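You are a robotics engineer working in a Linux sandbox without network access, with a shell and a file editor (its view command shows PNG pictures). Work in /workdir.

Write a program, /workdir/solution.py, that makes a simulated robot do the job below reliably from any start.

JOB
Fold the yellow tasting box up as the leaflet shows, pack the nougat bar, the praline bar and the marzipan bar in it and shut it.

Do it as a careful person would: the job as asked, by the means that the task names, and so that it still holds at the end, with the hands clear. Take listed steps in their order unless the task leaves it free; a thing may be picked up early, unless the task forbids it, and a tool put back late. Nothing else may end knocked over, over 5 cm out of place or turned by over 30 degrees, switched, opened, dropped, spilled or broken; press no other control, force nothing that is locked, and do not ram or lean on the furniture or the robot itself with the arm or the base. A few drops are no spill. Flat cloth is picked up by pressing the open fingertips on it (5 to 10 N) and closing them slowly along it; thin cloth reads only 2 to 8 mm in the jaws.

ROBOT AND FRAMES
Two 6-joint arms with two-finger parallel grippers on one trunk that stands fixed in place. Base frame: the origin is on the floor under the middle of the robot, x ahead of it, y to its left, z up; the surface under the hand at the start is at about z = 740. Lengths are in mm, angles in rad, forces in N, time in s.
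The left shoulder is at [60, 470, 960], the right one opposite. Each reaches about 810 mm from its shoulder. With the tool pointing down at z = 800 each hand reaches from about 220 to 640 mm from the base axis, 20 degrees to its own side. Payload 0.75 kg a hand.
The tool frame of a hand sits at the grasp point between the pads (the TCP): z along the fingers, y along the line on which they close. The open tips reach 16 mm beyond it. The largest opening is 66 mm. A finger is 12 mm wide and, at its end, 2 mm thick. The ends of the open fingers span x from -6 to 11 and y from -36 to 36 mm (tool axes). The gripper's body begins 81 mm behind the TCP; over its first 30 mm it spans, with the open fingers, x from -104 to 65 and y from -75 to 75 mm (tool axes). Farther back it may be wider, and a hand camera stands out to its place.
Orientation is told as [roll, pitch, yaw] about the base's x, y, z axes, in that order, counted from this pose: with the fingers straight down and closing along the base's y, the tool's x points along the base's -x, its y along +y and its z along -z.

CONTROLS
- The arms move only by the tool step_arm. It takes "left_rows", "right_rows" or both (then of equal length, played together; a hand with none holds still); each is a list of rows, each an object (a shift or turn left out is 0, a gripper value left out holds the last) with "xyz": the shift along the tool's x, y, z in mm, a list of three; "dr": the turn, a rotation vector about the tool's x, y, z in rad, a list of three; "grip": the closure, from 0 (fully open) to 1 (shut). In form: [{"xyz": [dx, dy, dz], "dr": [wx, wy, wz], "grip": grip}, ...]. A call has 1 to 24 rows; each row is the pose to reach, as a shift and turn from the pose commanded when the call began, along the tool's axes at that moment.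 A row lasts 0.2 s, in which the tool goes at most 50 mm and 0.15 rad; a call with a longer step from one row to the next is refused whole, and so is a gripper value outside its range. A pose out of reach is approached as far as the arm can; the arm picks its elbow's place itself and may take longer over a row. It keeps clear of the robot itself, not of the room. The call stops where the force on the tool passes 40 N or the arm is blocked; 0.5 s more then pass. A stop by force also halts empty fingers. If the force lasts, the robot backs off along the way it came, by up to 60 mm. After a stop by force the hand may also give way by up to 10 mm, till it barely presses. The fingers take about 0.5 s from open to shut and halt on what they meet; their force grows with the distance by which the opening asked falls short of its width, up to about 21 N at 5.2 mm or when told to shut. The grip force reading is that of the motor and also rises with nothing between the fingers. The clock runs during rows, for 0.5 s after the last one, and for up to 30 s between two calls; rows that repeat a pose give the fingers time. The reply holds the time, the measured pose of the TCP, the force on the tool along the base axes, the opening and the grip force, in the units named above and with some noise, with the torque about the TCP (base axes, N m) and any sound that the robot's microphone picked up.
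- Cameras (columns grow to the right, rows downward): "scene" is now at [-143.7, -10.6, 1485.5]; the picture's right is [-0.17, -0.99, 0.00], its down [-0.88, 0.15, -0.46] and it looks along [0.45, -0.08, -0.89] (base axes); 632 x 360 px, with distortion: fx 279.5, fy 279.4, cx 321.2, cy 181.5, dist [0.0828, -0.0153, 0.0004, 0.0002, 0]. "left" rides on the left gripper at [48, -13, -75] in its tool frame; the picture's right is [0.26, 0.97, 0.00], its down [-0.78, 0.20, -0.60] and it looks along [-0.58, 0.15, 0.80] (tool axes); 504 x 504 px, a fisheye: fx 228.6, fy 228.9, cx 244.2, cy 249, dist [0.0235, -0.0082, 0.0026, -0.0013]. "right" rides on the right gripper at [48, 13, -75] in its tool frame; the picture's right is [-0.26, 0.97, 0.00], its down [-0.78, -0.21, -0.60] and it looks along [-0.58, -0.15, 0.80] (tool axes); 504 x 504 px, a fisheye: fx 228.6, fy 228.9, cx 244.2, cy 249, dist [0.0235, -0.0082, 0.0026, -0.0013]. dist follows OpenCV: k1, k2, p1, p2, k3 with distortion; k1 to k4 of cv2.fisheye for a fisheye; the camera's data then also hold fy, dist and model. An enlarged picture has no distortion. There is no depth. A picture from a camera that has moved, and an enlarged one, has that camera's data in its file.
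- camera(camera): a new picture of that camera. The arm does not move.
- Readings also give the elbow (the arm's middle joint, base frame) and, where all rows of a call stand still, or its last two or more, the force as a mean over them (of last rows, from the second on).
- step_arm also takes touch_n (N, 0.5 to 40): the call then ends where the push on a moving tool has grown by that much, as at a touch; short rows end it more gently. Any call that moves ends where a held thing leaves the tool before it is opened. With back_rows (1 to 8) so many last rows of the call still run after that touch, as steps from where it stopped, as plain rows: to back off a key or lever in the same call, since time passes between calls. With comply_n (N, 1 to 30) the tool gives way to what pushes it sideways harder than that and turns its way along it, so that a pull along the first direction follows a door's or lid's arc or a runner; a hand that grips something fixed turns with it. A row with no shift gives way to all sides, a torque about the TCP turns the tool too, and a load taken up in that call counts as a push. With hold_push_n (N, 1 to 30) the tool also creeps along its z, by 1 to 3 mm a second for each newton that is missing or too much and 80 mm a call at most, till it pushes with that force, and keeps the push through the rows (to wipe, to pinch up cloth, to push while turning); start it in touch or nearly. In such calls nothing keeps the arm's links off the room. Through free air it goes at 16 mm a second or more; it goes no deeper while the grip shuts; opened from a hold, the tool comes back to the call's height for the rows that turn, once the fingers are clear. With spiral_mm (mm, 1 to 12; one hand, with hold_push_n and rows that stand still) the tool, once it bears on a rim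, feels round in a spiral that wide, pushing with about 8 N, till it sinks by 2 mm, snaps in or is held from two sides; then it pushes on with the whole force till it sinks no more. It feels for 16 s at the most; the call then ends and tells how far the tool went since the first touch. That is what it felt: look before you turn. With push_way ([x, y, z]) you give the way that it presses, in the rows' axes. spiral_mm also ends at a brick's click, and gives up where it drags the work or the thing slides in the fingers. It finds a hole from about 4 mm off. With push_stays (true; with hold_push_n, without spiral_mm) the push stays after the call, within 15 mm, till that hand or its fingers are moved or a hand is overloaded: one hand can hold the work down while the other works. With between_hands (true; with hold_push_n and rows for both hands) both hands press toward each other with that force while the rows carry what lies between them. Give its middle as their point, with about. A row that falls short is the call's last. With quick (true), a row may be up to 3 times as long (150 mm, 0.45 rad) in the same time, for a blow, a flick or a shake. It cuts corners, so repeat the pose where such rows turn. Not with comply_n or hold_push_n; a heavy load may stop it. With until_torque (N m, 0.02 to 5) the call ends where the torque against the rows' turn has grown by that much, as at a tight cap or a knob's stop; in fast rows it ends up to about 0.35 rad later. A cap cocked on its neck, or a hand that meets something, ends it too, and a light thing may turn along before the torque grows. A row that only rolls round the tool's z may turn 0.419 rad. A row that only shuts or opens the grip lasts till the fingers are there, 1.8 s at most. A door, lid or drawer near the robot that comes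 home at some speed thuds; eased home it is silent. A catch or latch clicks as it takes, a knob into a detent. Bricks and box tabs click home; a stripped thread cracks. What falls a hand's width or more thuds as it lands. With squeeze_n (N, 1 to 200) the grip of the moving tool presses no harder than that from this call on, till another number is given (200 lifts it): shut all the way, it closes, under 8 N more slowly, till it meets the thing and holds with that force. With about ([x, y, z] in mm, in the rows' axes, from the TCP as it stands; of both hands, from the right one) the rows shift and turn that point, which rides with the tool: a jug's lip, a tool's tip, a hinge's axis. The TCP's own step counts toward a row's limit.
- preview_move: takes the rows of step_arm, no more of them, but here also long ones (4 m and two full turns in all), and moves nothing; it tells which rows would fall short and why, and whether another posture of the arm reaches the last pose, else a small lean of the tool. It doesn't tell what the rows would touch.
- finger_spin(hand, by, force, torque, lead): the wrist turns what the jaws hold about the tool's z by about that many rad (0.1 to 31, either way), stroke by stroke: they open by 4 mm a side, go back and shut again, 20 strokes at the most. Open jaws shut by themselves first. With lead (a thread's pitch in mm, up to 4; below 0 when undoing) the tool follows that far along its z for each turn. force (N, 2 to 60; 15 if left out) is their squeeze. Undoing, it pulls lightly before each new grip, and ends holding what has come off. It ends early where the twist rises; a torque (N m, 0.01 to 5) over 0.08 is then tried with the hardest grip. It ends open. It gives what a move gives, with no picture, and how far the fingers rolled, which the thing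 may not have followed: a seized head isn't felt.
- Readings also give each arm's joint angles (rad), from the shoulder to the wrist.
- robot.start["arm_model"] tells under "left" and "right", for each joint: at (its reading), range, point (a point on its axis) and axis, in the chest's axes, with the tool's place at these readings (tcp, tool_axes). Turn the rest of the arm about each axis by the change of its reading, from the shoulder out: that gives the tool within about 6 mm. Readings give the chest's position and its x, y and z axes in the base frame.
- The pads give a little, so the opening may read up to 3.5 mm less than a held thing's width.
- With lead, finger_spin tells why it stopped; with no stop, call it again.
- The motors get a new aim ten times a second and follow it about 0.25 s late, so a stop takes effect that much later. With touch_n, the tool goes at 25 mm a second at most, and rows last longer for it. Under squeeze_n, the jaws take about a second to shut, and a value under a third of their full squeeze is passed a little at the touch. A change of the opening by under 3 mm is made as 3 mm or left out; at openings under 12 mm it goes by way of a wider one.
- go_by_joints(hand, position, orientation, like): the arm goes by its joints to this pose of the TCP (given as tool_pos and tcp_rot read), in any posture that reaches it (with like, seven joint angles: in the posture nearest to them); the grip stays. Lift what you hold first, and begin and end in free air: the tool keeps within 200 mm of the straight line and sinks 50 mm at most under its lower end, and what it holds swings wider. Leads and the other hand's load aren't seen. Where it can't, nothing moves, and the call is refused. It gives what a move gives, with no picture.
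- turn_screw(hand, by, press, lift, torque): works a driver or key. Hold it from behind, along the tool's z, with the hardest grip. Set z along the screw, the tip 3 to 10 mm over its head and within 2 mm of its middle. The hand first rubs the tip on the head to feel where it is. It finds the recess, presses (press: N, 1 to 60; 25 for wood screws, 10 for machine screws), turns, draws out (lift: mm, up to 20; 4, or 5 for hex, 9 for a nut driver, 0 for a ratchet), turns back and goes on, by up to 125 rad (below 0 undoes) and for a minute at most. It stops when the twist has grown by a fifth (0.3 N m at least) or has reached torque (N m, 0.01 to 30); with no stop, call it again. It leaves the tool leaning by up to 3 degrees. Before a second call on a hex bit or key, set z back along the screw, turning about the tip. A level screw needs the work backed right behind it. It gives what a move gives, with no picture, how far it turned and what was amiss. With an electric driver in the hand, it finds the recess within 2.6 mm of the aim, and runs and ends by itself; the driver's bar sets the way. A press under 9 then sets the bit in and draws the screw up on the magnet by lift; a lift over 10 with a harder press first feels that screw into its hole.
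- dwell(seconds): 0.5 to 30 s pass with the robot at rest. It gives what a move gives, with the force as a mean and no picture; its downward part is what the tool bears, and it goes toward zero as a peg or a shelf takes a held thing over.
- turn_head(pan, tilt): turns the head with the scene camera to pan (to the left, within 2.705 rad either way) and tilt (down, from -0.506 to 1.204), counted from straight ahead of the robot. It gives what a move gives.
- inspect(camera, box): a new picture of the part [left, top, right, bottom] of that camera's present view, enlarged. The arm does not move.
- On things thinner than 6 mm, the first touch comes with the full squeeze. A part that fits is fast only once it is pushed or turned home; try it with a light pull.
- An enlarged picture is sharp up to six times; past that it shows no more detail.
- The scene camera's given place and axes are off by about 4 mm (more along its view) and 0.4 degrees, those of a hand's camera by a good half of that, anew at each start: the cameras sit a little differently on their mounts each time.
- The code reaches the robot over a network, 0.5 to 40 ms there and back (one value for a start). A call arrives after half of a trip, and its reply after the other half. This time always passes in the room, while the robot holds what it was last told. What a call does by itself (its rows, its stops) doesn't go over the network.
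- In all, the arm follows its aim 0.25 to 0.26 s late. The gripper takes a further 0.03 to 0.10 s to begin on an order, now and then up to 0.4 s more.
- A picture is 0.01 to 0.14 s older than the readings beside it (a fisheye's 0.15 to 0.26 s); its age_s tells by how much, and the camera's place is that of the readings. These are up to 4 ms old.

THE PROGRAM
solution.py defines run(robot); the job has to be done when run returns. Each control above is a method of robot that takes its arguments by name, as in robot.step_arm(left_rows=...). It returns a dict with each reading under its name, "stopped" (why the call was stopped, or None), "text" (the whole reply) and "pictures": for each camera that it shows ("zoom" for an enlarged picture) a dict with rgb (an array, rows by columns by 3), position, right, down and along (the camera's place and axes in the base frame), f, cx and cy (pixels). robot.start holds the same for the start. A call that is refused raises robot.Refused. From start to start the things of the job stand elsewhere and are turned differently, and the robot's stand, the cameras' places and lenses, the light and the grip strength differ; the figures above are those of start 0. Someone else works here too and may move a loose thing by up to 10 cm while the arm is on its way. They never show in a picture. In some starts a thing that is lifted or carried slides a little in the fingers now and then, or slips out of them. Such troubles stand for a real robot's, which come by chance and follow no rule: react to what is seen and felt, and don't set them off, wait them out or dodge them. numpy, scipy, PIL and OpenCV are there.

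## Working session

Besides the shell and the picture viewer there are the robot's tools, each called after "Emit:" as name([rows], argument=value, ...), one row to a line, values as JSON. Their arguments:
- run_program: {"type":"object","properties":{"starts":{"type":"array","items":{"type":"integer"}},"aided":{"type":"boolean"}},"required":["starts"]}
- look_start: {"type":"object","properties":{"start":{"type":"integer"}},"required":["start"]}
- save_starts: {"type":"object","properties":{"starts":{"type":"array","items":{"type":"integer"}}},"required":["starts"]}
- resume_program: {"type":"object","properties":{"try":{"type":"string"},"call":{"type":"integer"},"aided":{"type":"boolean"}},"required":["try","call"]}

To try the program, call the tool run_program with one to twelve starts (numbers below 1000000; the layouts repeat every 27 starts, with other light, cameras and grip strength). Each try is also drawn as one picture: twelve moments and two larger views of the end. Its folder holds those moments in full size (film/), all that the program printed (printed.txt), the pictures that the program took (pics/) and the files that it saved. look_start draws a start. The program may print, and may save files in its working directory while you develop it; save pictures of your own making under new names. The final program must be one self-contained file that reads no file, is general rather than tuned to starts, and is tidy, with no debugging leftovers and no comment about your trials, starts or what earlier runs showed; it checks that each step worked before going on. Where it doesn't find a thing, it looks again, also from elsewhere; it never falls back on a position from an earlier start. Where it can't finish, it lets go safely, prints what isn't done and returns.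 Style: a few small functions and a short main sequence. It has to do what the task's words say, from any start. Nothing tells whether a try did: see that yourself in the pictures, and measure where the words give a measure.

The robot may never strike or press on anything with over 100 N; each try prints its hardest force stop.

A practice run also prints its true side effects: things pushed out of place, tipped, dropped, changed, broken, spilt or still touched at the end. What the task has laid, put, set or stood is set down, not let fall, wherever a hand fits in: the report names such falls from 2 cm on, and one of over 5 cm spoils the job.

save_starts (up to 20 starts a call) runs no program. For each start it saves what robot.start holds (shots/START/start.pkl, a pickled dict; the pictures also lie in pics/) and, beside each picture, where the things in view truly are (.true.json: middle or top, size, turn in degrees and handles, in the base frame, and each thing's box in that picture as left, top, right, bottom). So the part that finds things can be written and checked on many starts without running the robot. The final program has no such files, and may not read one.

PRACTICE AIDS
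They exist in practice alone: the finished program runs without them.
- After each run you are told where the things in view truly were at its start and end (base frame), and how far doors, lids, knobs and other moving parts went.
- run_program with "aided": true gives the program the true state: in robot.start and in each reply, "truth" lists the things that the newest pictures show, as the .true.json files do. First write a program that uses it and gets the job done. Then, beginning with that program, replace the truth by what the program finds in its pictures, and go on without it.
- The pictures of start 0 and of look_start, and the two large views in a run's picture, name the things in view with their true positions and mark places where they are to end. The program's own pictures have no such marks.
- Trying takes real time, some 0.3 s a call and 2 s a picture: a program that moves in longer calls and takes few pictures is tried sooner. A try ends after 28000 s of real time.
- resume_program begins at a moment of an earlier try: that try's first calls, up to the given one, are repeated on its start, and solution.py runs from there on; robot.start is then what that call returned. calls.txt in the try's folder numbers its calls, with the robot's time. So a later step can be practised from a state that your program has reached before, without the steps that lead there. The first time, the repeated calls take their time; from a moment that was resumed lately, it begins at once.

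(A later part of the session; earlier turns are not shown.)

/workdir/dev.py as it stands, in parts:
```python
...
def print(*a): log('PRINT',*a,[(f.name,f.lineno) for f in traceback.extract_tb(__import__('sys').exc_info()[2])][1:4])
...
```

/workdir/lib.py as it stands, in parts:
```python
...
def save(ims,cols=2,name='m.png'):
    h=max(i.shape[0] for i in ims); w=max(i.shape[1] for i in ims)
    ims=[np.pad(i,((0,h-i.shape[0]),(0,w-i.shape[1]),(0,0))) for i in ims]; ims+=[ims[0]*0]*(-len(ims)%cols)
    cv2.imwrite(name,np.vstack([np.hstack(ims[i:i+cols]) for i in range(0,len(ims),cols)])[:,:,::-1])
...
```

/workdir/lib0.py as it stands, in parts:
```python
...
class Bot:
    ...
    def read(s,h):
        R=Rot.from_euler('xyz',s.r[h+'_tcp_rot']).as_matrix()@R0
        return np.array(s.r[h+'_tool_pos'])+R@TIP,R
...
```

```bash
cd /workdir && cmp solution.py solution_final_v2.py && echo same && wc -l solution.py && python3 -c "import ast;ast.parse(open('solution.py').read());print('parses')" && grep -n -i -E "truth|aided|debug|open\(|imwrite|\.save\(|pickle" solution.py; ls -d runs/130_*; ls runs/130_start2705; ls runs/130_start2705/pics | tail -20; for d in runs/130_*; do echo "== $d"; tail -5 $d/printed.txt; done
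```

```text
same
1641 solution.py
parses
runs/130_start2700
runs/130_start2703
runs/130_start2705
runs/130_start2707
runs/130_start2709
runs/130_start2710
runs/130_start2712
runs/130_start2715
runs/130_start2716
runs/130_start2717
runs/130_start2726
runs/130_start2753
calls.txt
film
film.png
pics
printed.txt
solution.py
619_right.json
619_right.png
624_left.json
624_left.png
632_right.json
632_right.png
634_right.json
634_right.png
647_zoom.json
647_zoom.png
651_right.json
651_right.png
655_left.json
655_left.png
663_right.json
663_right.png
665_right.json
665_right.png
679_zoom.json
679_zoom.png
== runs/130_start2700
The box is folded, packed and shut.
== runs/130_start2703
The box is folded, packed and shut.
== runs/130_start2705
The box is folded, packed and shut.
== runs/130_start2707
The box is folded, packed and shut.
== runs/130_start2709
The box is folded, packed and shut.
== runs/130_start2710
The box is folded, packed and shut.
== runs/130_start2712
The box is folded, packed and shut.
== runs/130_start2715
The box is folded, packed and shut.
== runs/130_start2716
The box is folded, packed and shut.
== runs/130_start2717
The box is folded, packed and shut.
== runs/130_start2726
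The box is folded, packed and shut.
== runs/130_start2753
put_aside: the nougat bar has been moved
put_aside: the bar is not in the hand
The box is folded, packed and shut.
```

```bash
cd /workdir && for d in runs/130_*; do cmp $d/solution.py solution.py; echo "$d: $(ls $d/pics/*_zoom.png | xargs -n1 basename | tail -8 | tr '\n' ' ')"; done
python3 - <<'E'
import glob
from PIL import Image, ImageDraw
ds=sorted(glob.glob('runs/130_*'))
for part,sub in enumerate((ds[:6],ds[6:])):
    W,H=300,250
    M=Image.new('RGB',(W*6,H*6),'white')
    for r,d in enumerate(sub):
        z=sorted(glob.glob(d+'/pics/*_zoom.png'),key=lambda p:int(p.split('/')[-1].split('_')[0]))[-6:]
        for c,p in enumerate(z):
            im=Image.open(p).convert('RGB'); im.thumbnail((W,H))
            ImageDraw.Draw(im).text((3,3),d[-4:]+' '+p.split('/')[-1],fill='red')
            M.paste(im,(c*W,r*H))
    M.save(f'/tmp/m130_{part}.png')
E
```

```text
runs/130_start2700: 581_zoom.png 582_zoom.png 609_zoom.png 610_zoom.png 611_zoom.png 612_zoom.png 625_zoom.png 657_zoom.png 
runs/130_start2703: 562_zoom.png 563_zoom.png 588_zoom.png 589_zoom.png 590_zoom.png 591_zoom.png 606_zoom.png 638_zoom.png 
runs/130_start2705: 574_zoom.png 599_zoom.png 600_zoom.png 601_zoom.png 602_zoom.png 616_zoom.png 647_zoom.png 679_zoom.png 
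runs/130_start2707: 569_zoom.png 570_zoom.png 594_zoom.png 595_zoom.png 596_zoom.png 597_zoom.png 609_zoom.png 643_zoom.png 
runs/130_start2709: 531_zoom.png 532_zoom.png 558_zoom.png 559_zoom.png 560_zoom.png 561_zoom.png 575_zoom.png 605_zoom.png 
runs/130_start2710: 564_zoom.png 565_zoom.png 591_zoom.png 592_zoom.png 593_zoom.png 594_zoom.png 606_zoom.png 637_zoom.png 
runs/130_start2712: 545_zoom.png 546_zoom.png 569_zoom.png 570_zoom.png 571_zoom.png 572_zoom.png 586_zoom.png 617_zoom.png 
runs/130_start2715: 581_zoom.png 582_zoom.png 610_zoom.png 611_zoom.png 612_zoom.png 613_zoom.png 627_zoom.png 659_zoom.png 
runs/130_start2716: 586_zoom.png 587_zoom.png 612_zoom.png 613_zoom.png 614_zoom.png 615_zoom.png 629_zoom.png 659_zoom.png 
runs/130_start2717: 556_zoom.png 557_zoom.png 585_zoom.png 586_zoom.png 587_zoom.png 588_zoom.png 600_zoom.png 635_zoom.png 
runs/130_start2726: 621_zoom.png 622_zoom.png 651_zoom.png 652_zoom.png 653_zoom.png 654_zoom.png 669_zoom.png 702_zoom.png 
runs/130_start2753: 638_zoom.png 639_zoom.png 667_zoom.png 668_zoom.png 669_zoom.png 670_zoom.png 683_zoom.png 714_zoom.png 
```

View /workdir/runs/130_start2705/film.png

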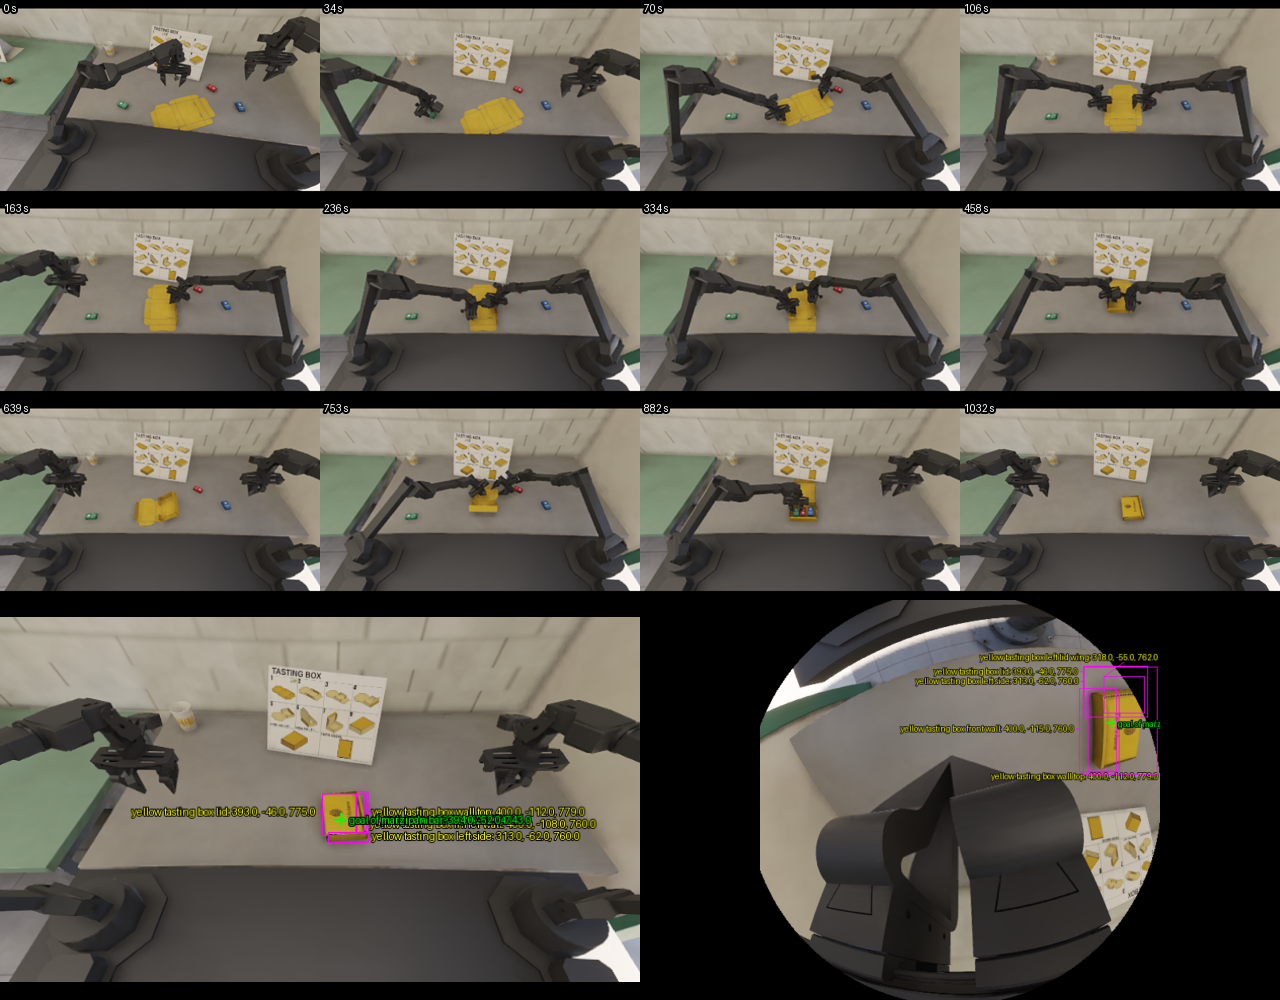

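View /tmp/m130_0.png

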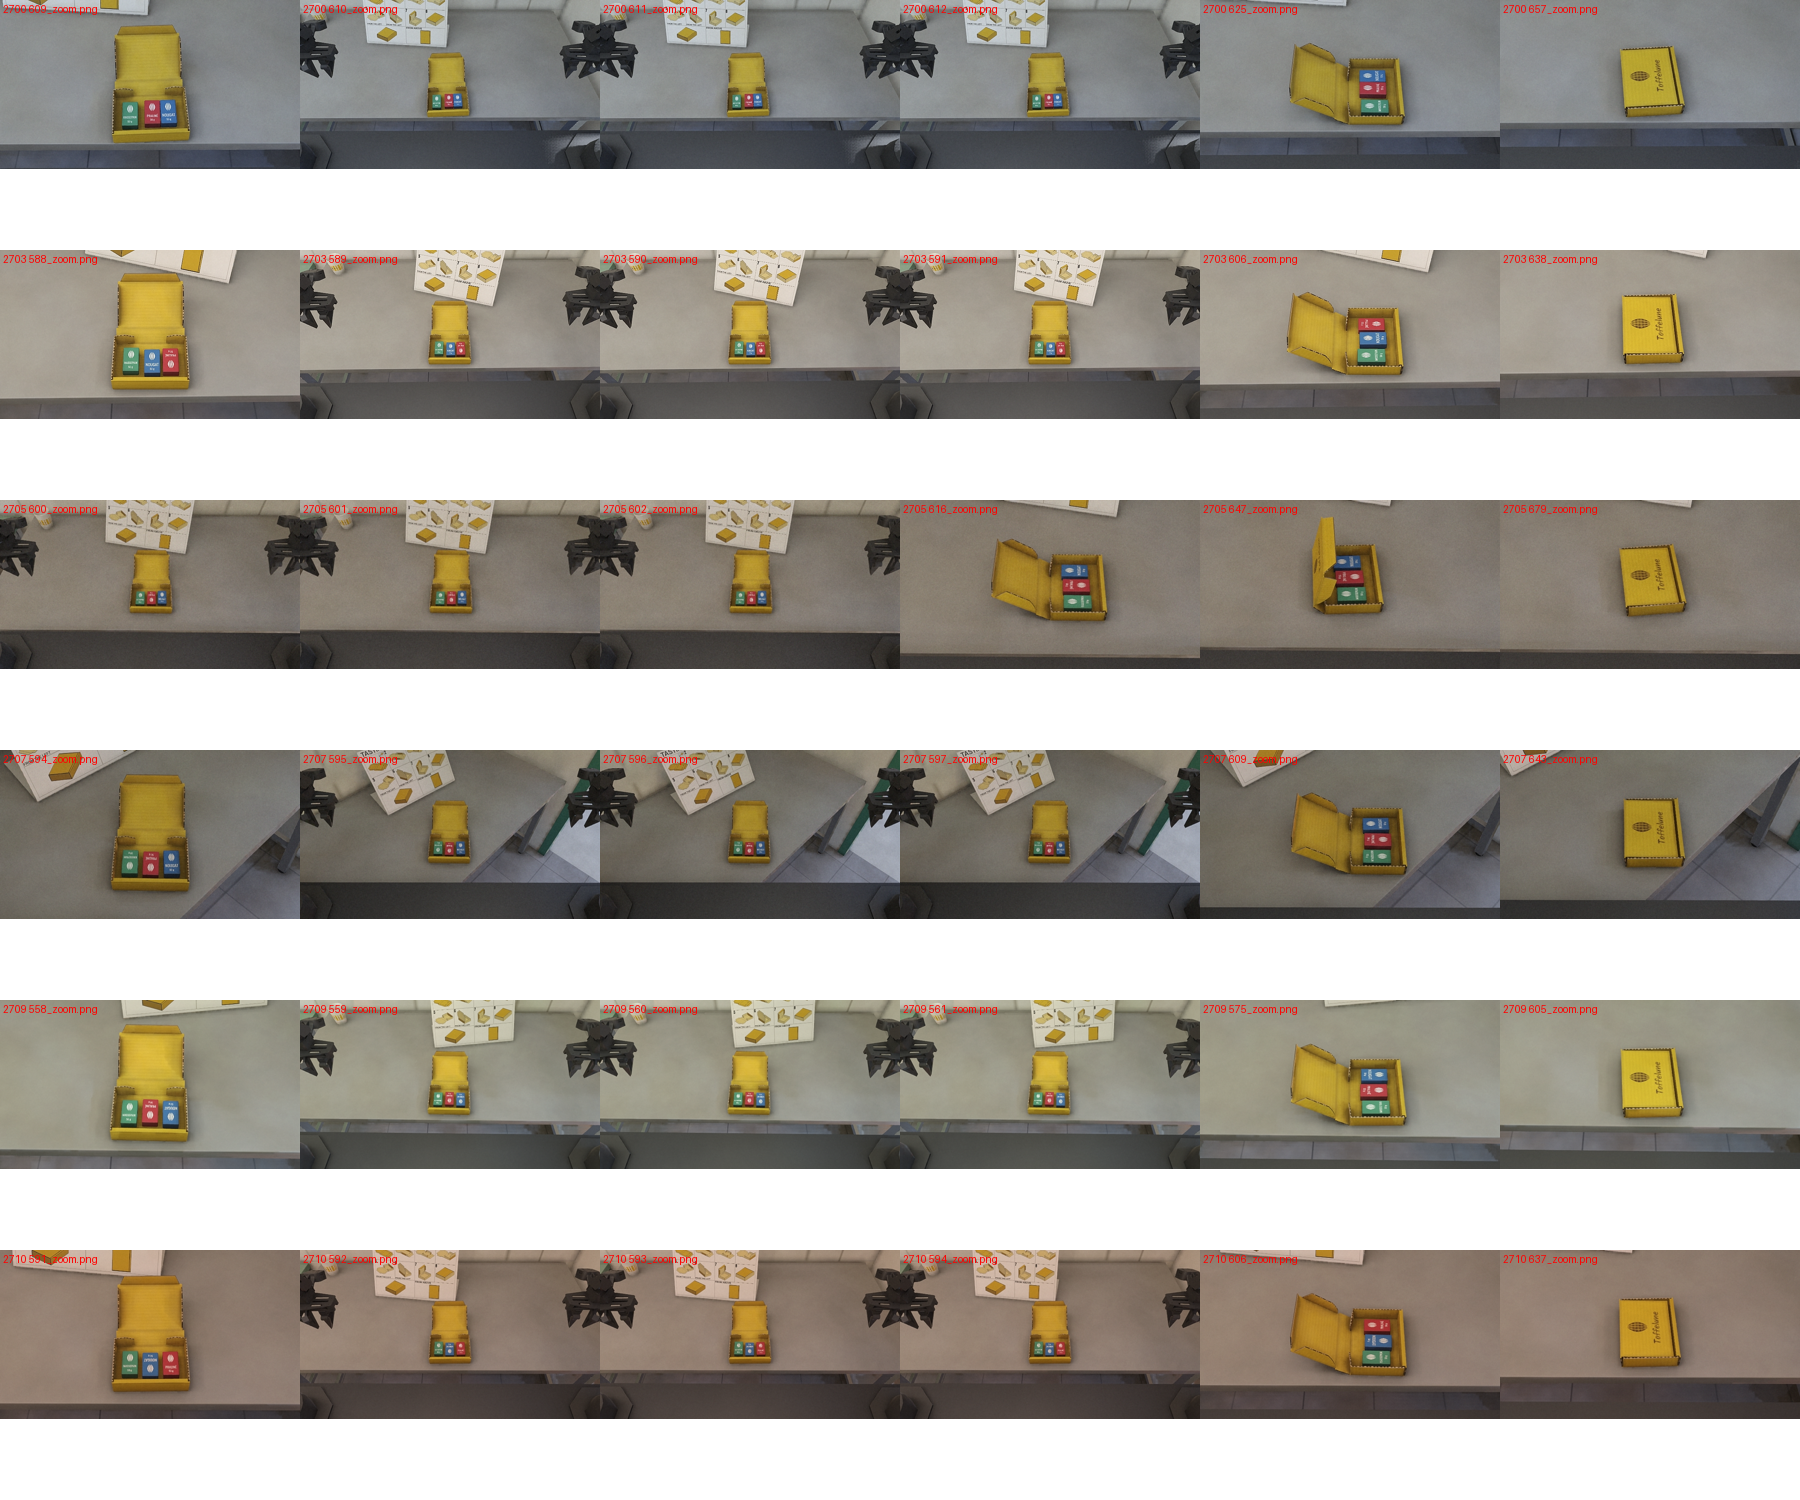

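View /tmp/m130_1.png

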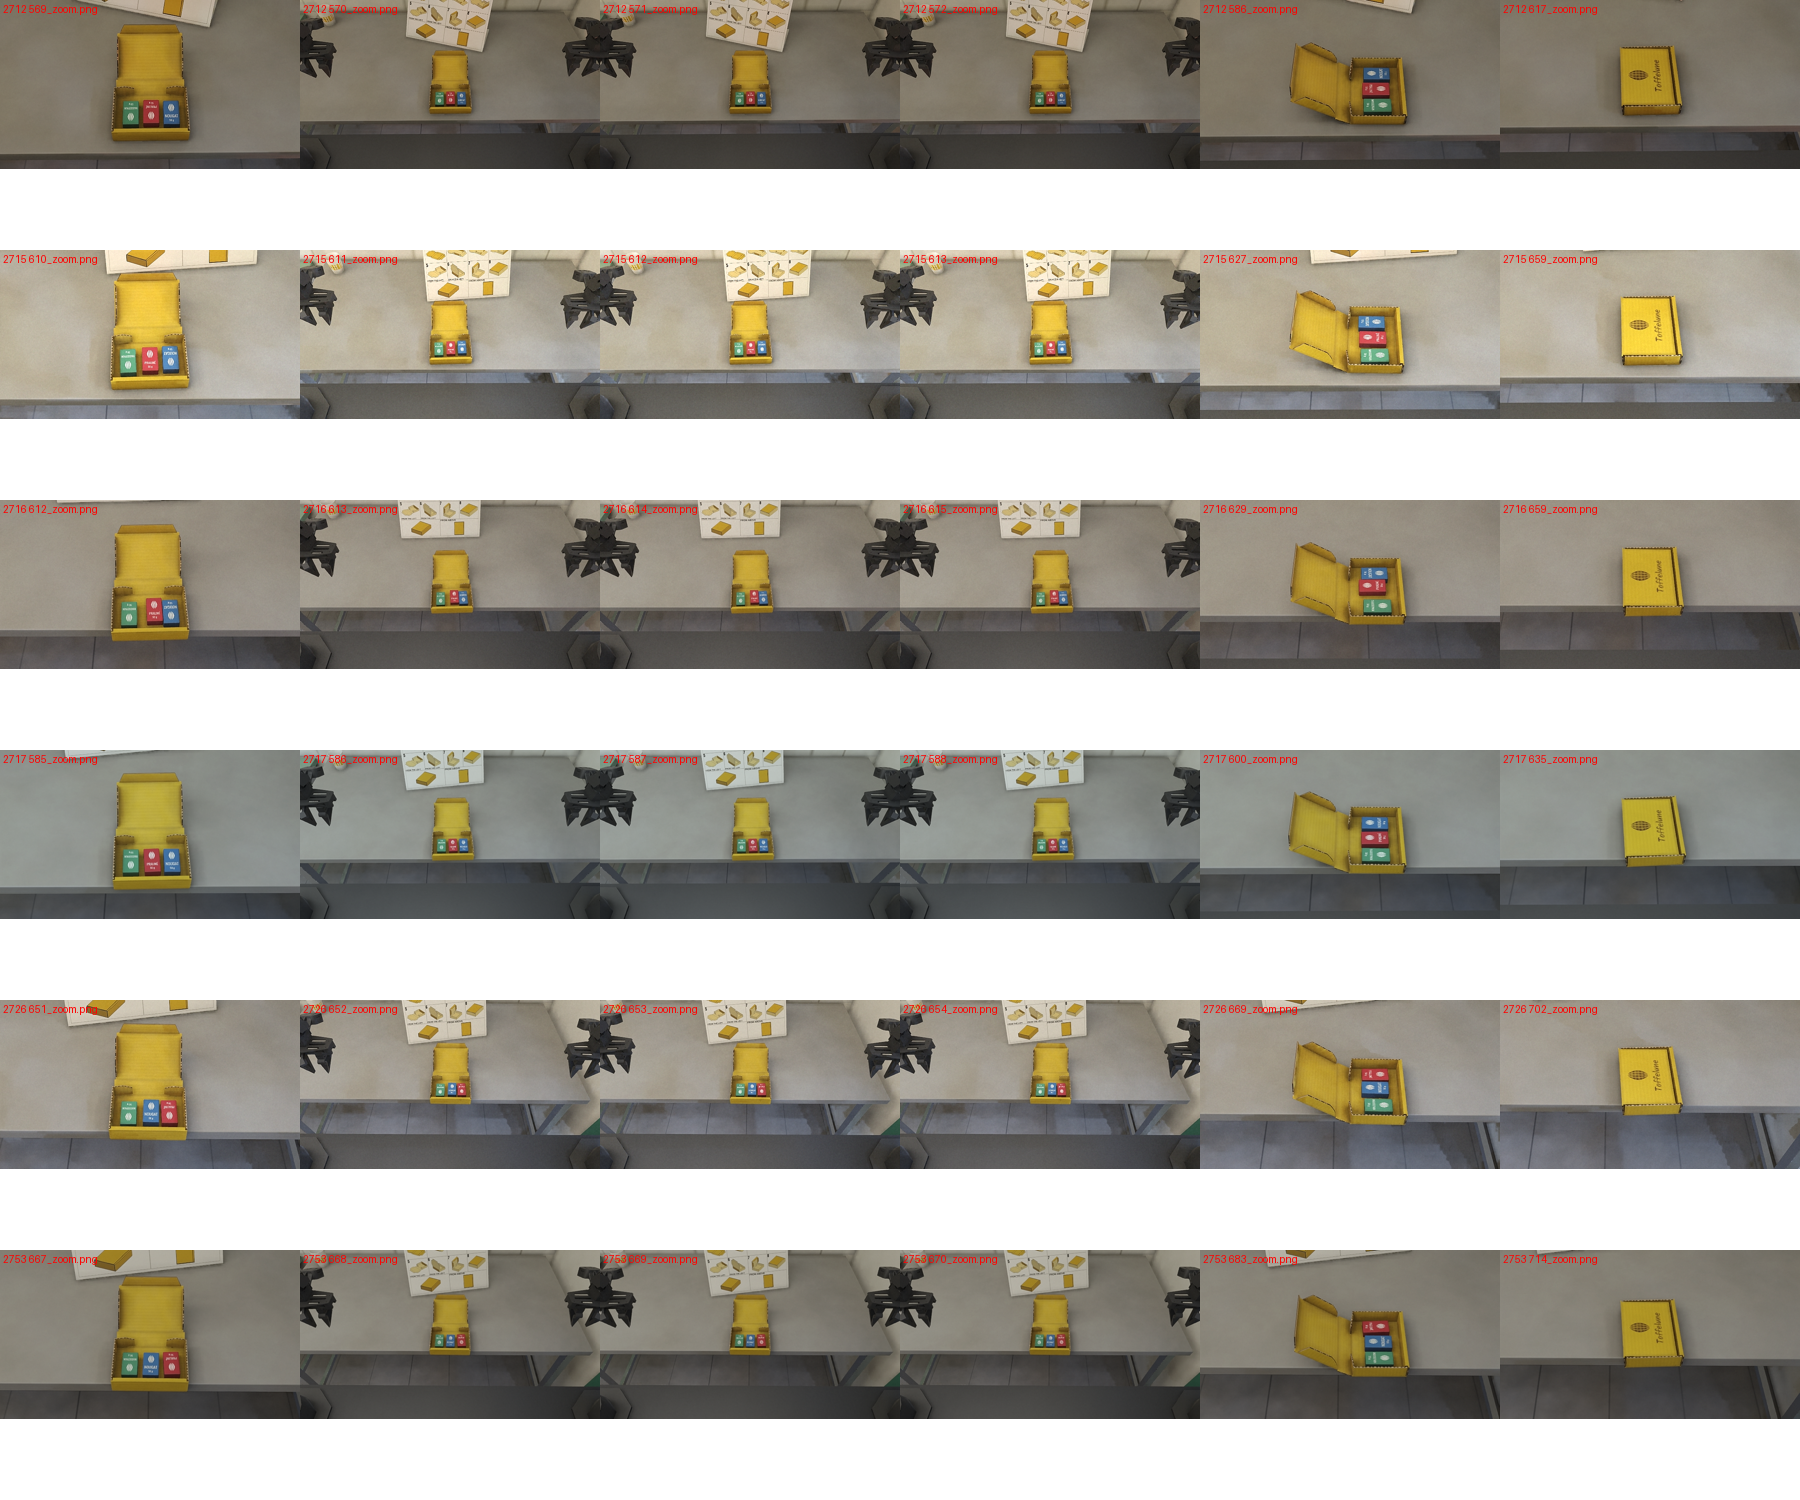

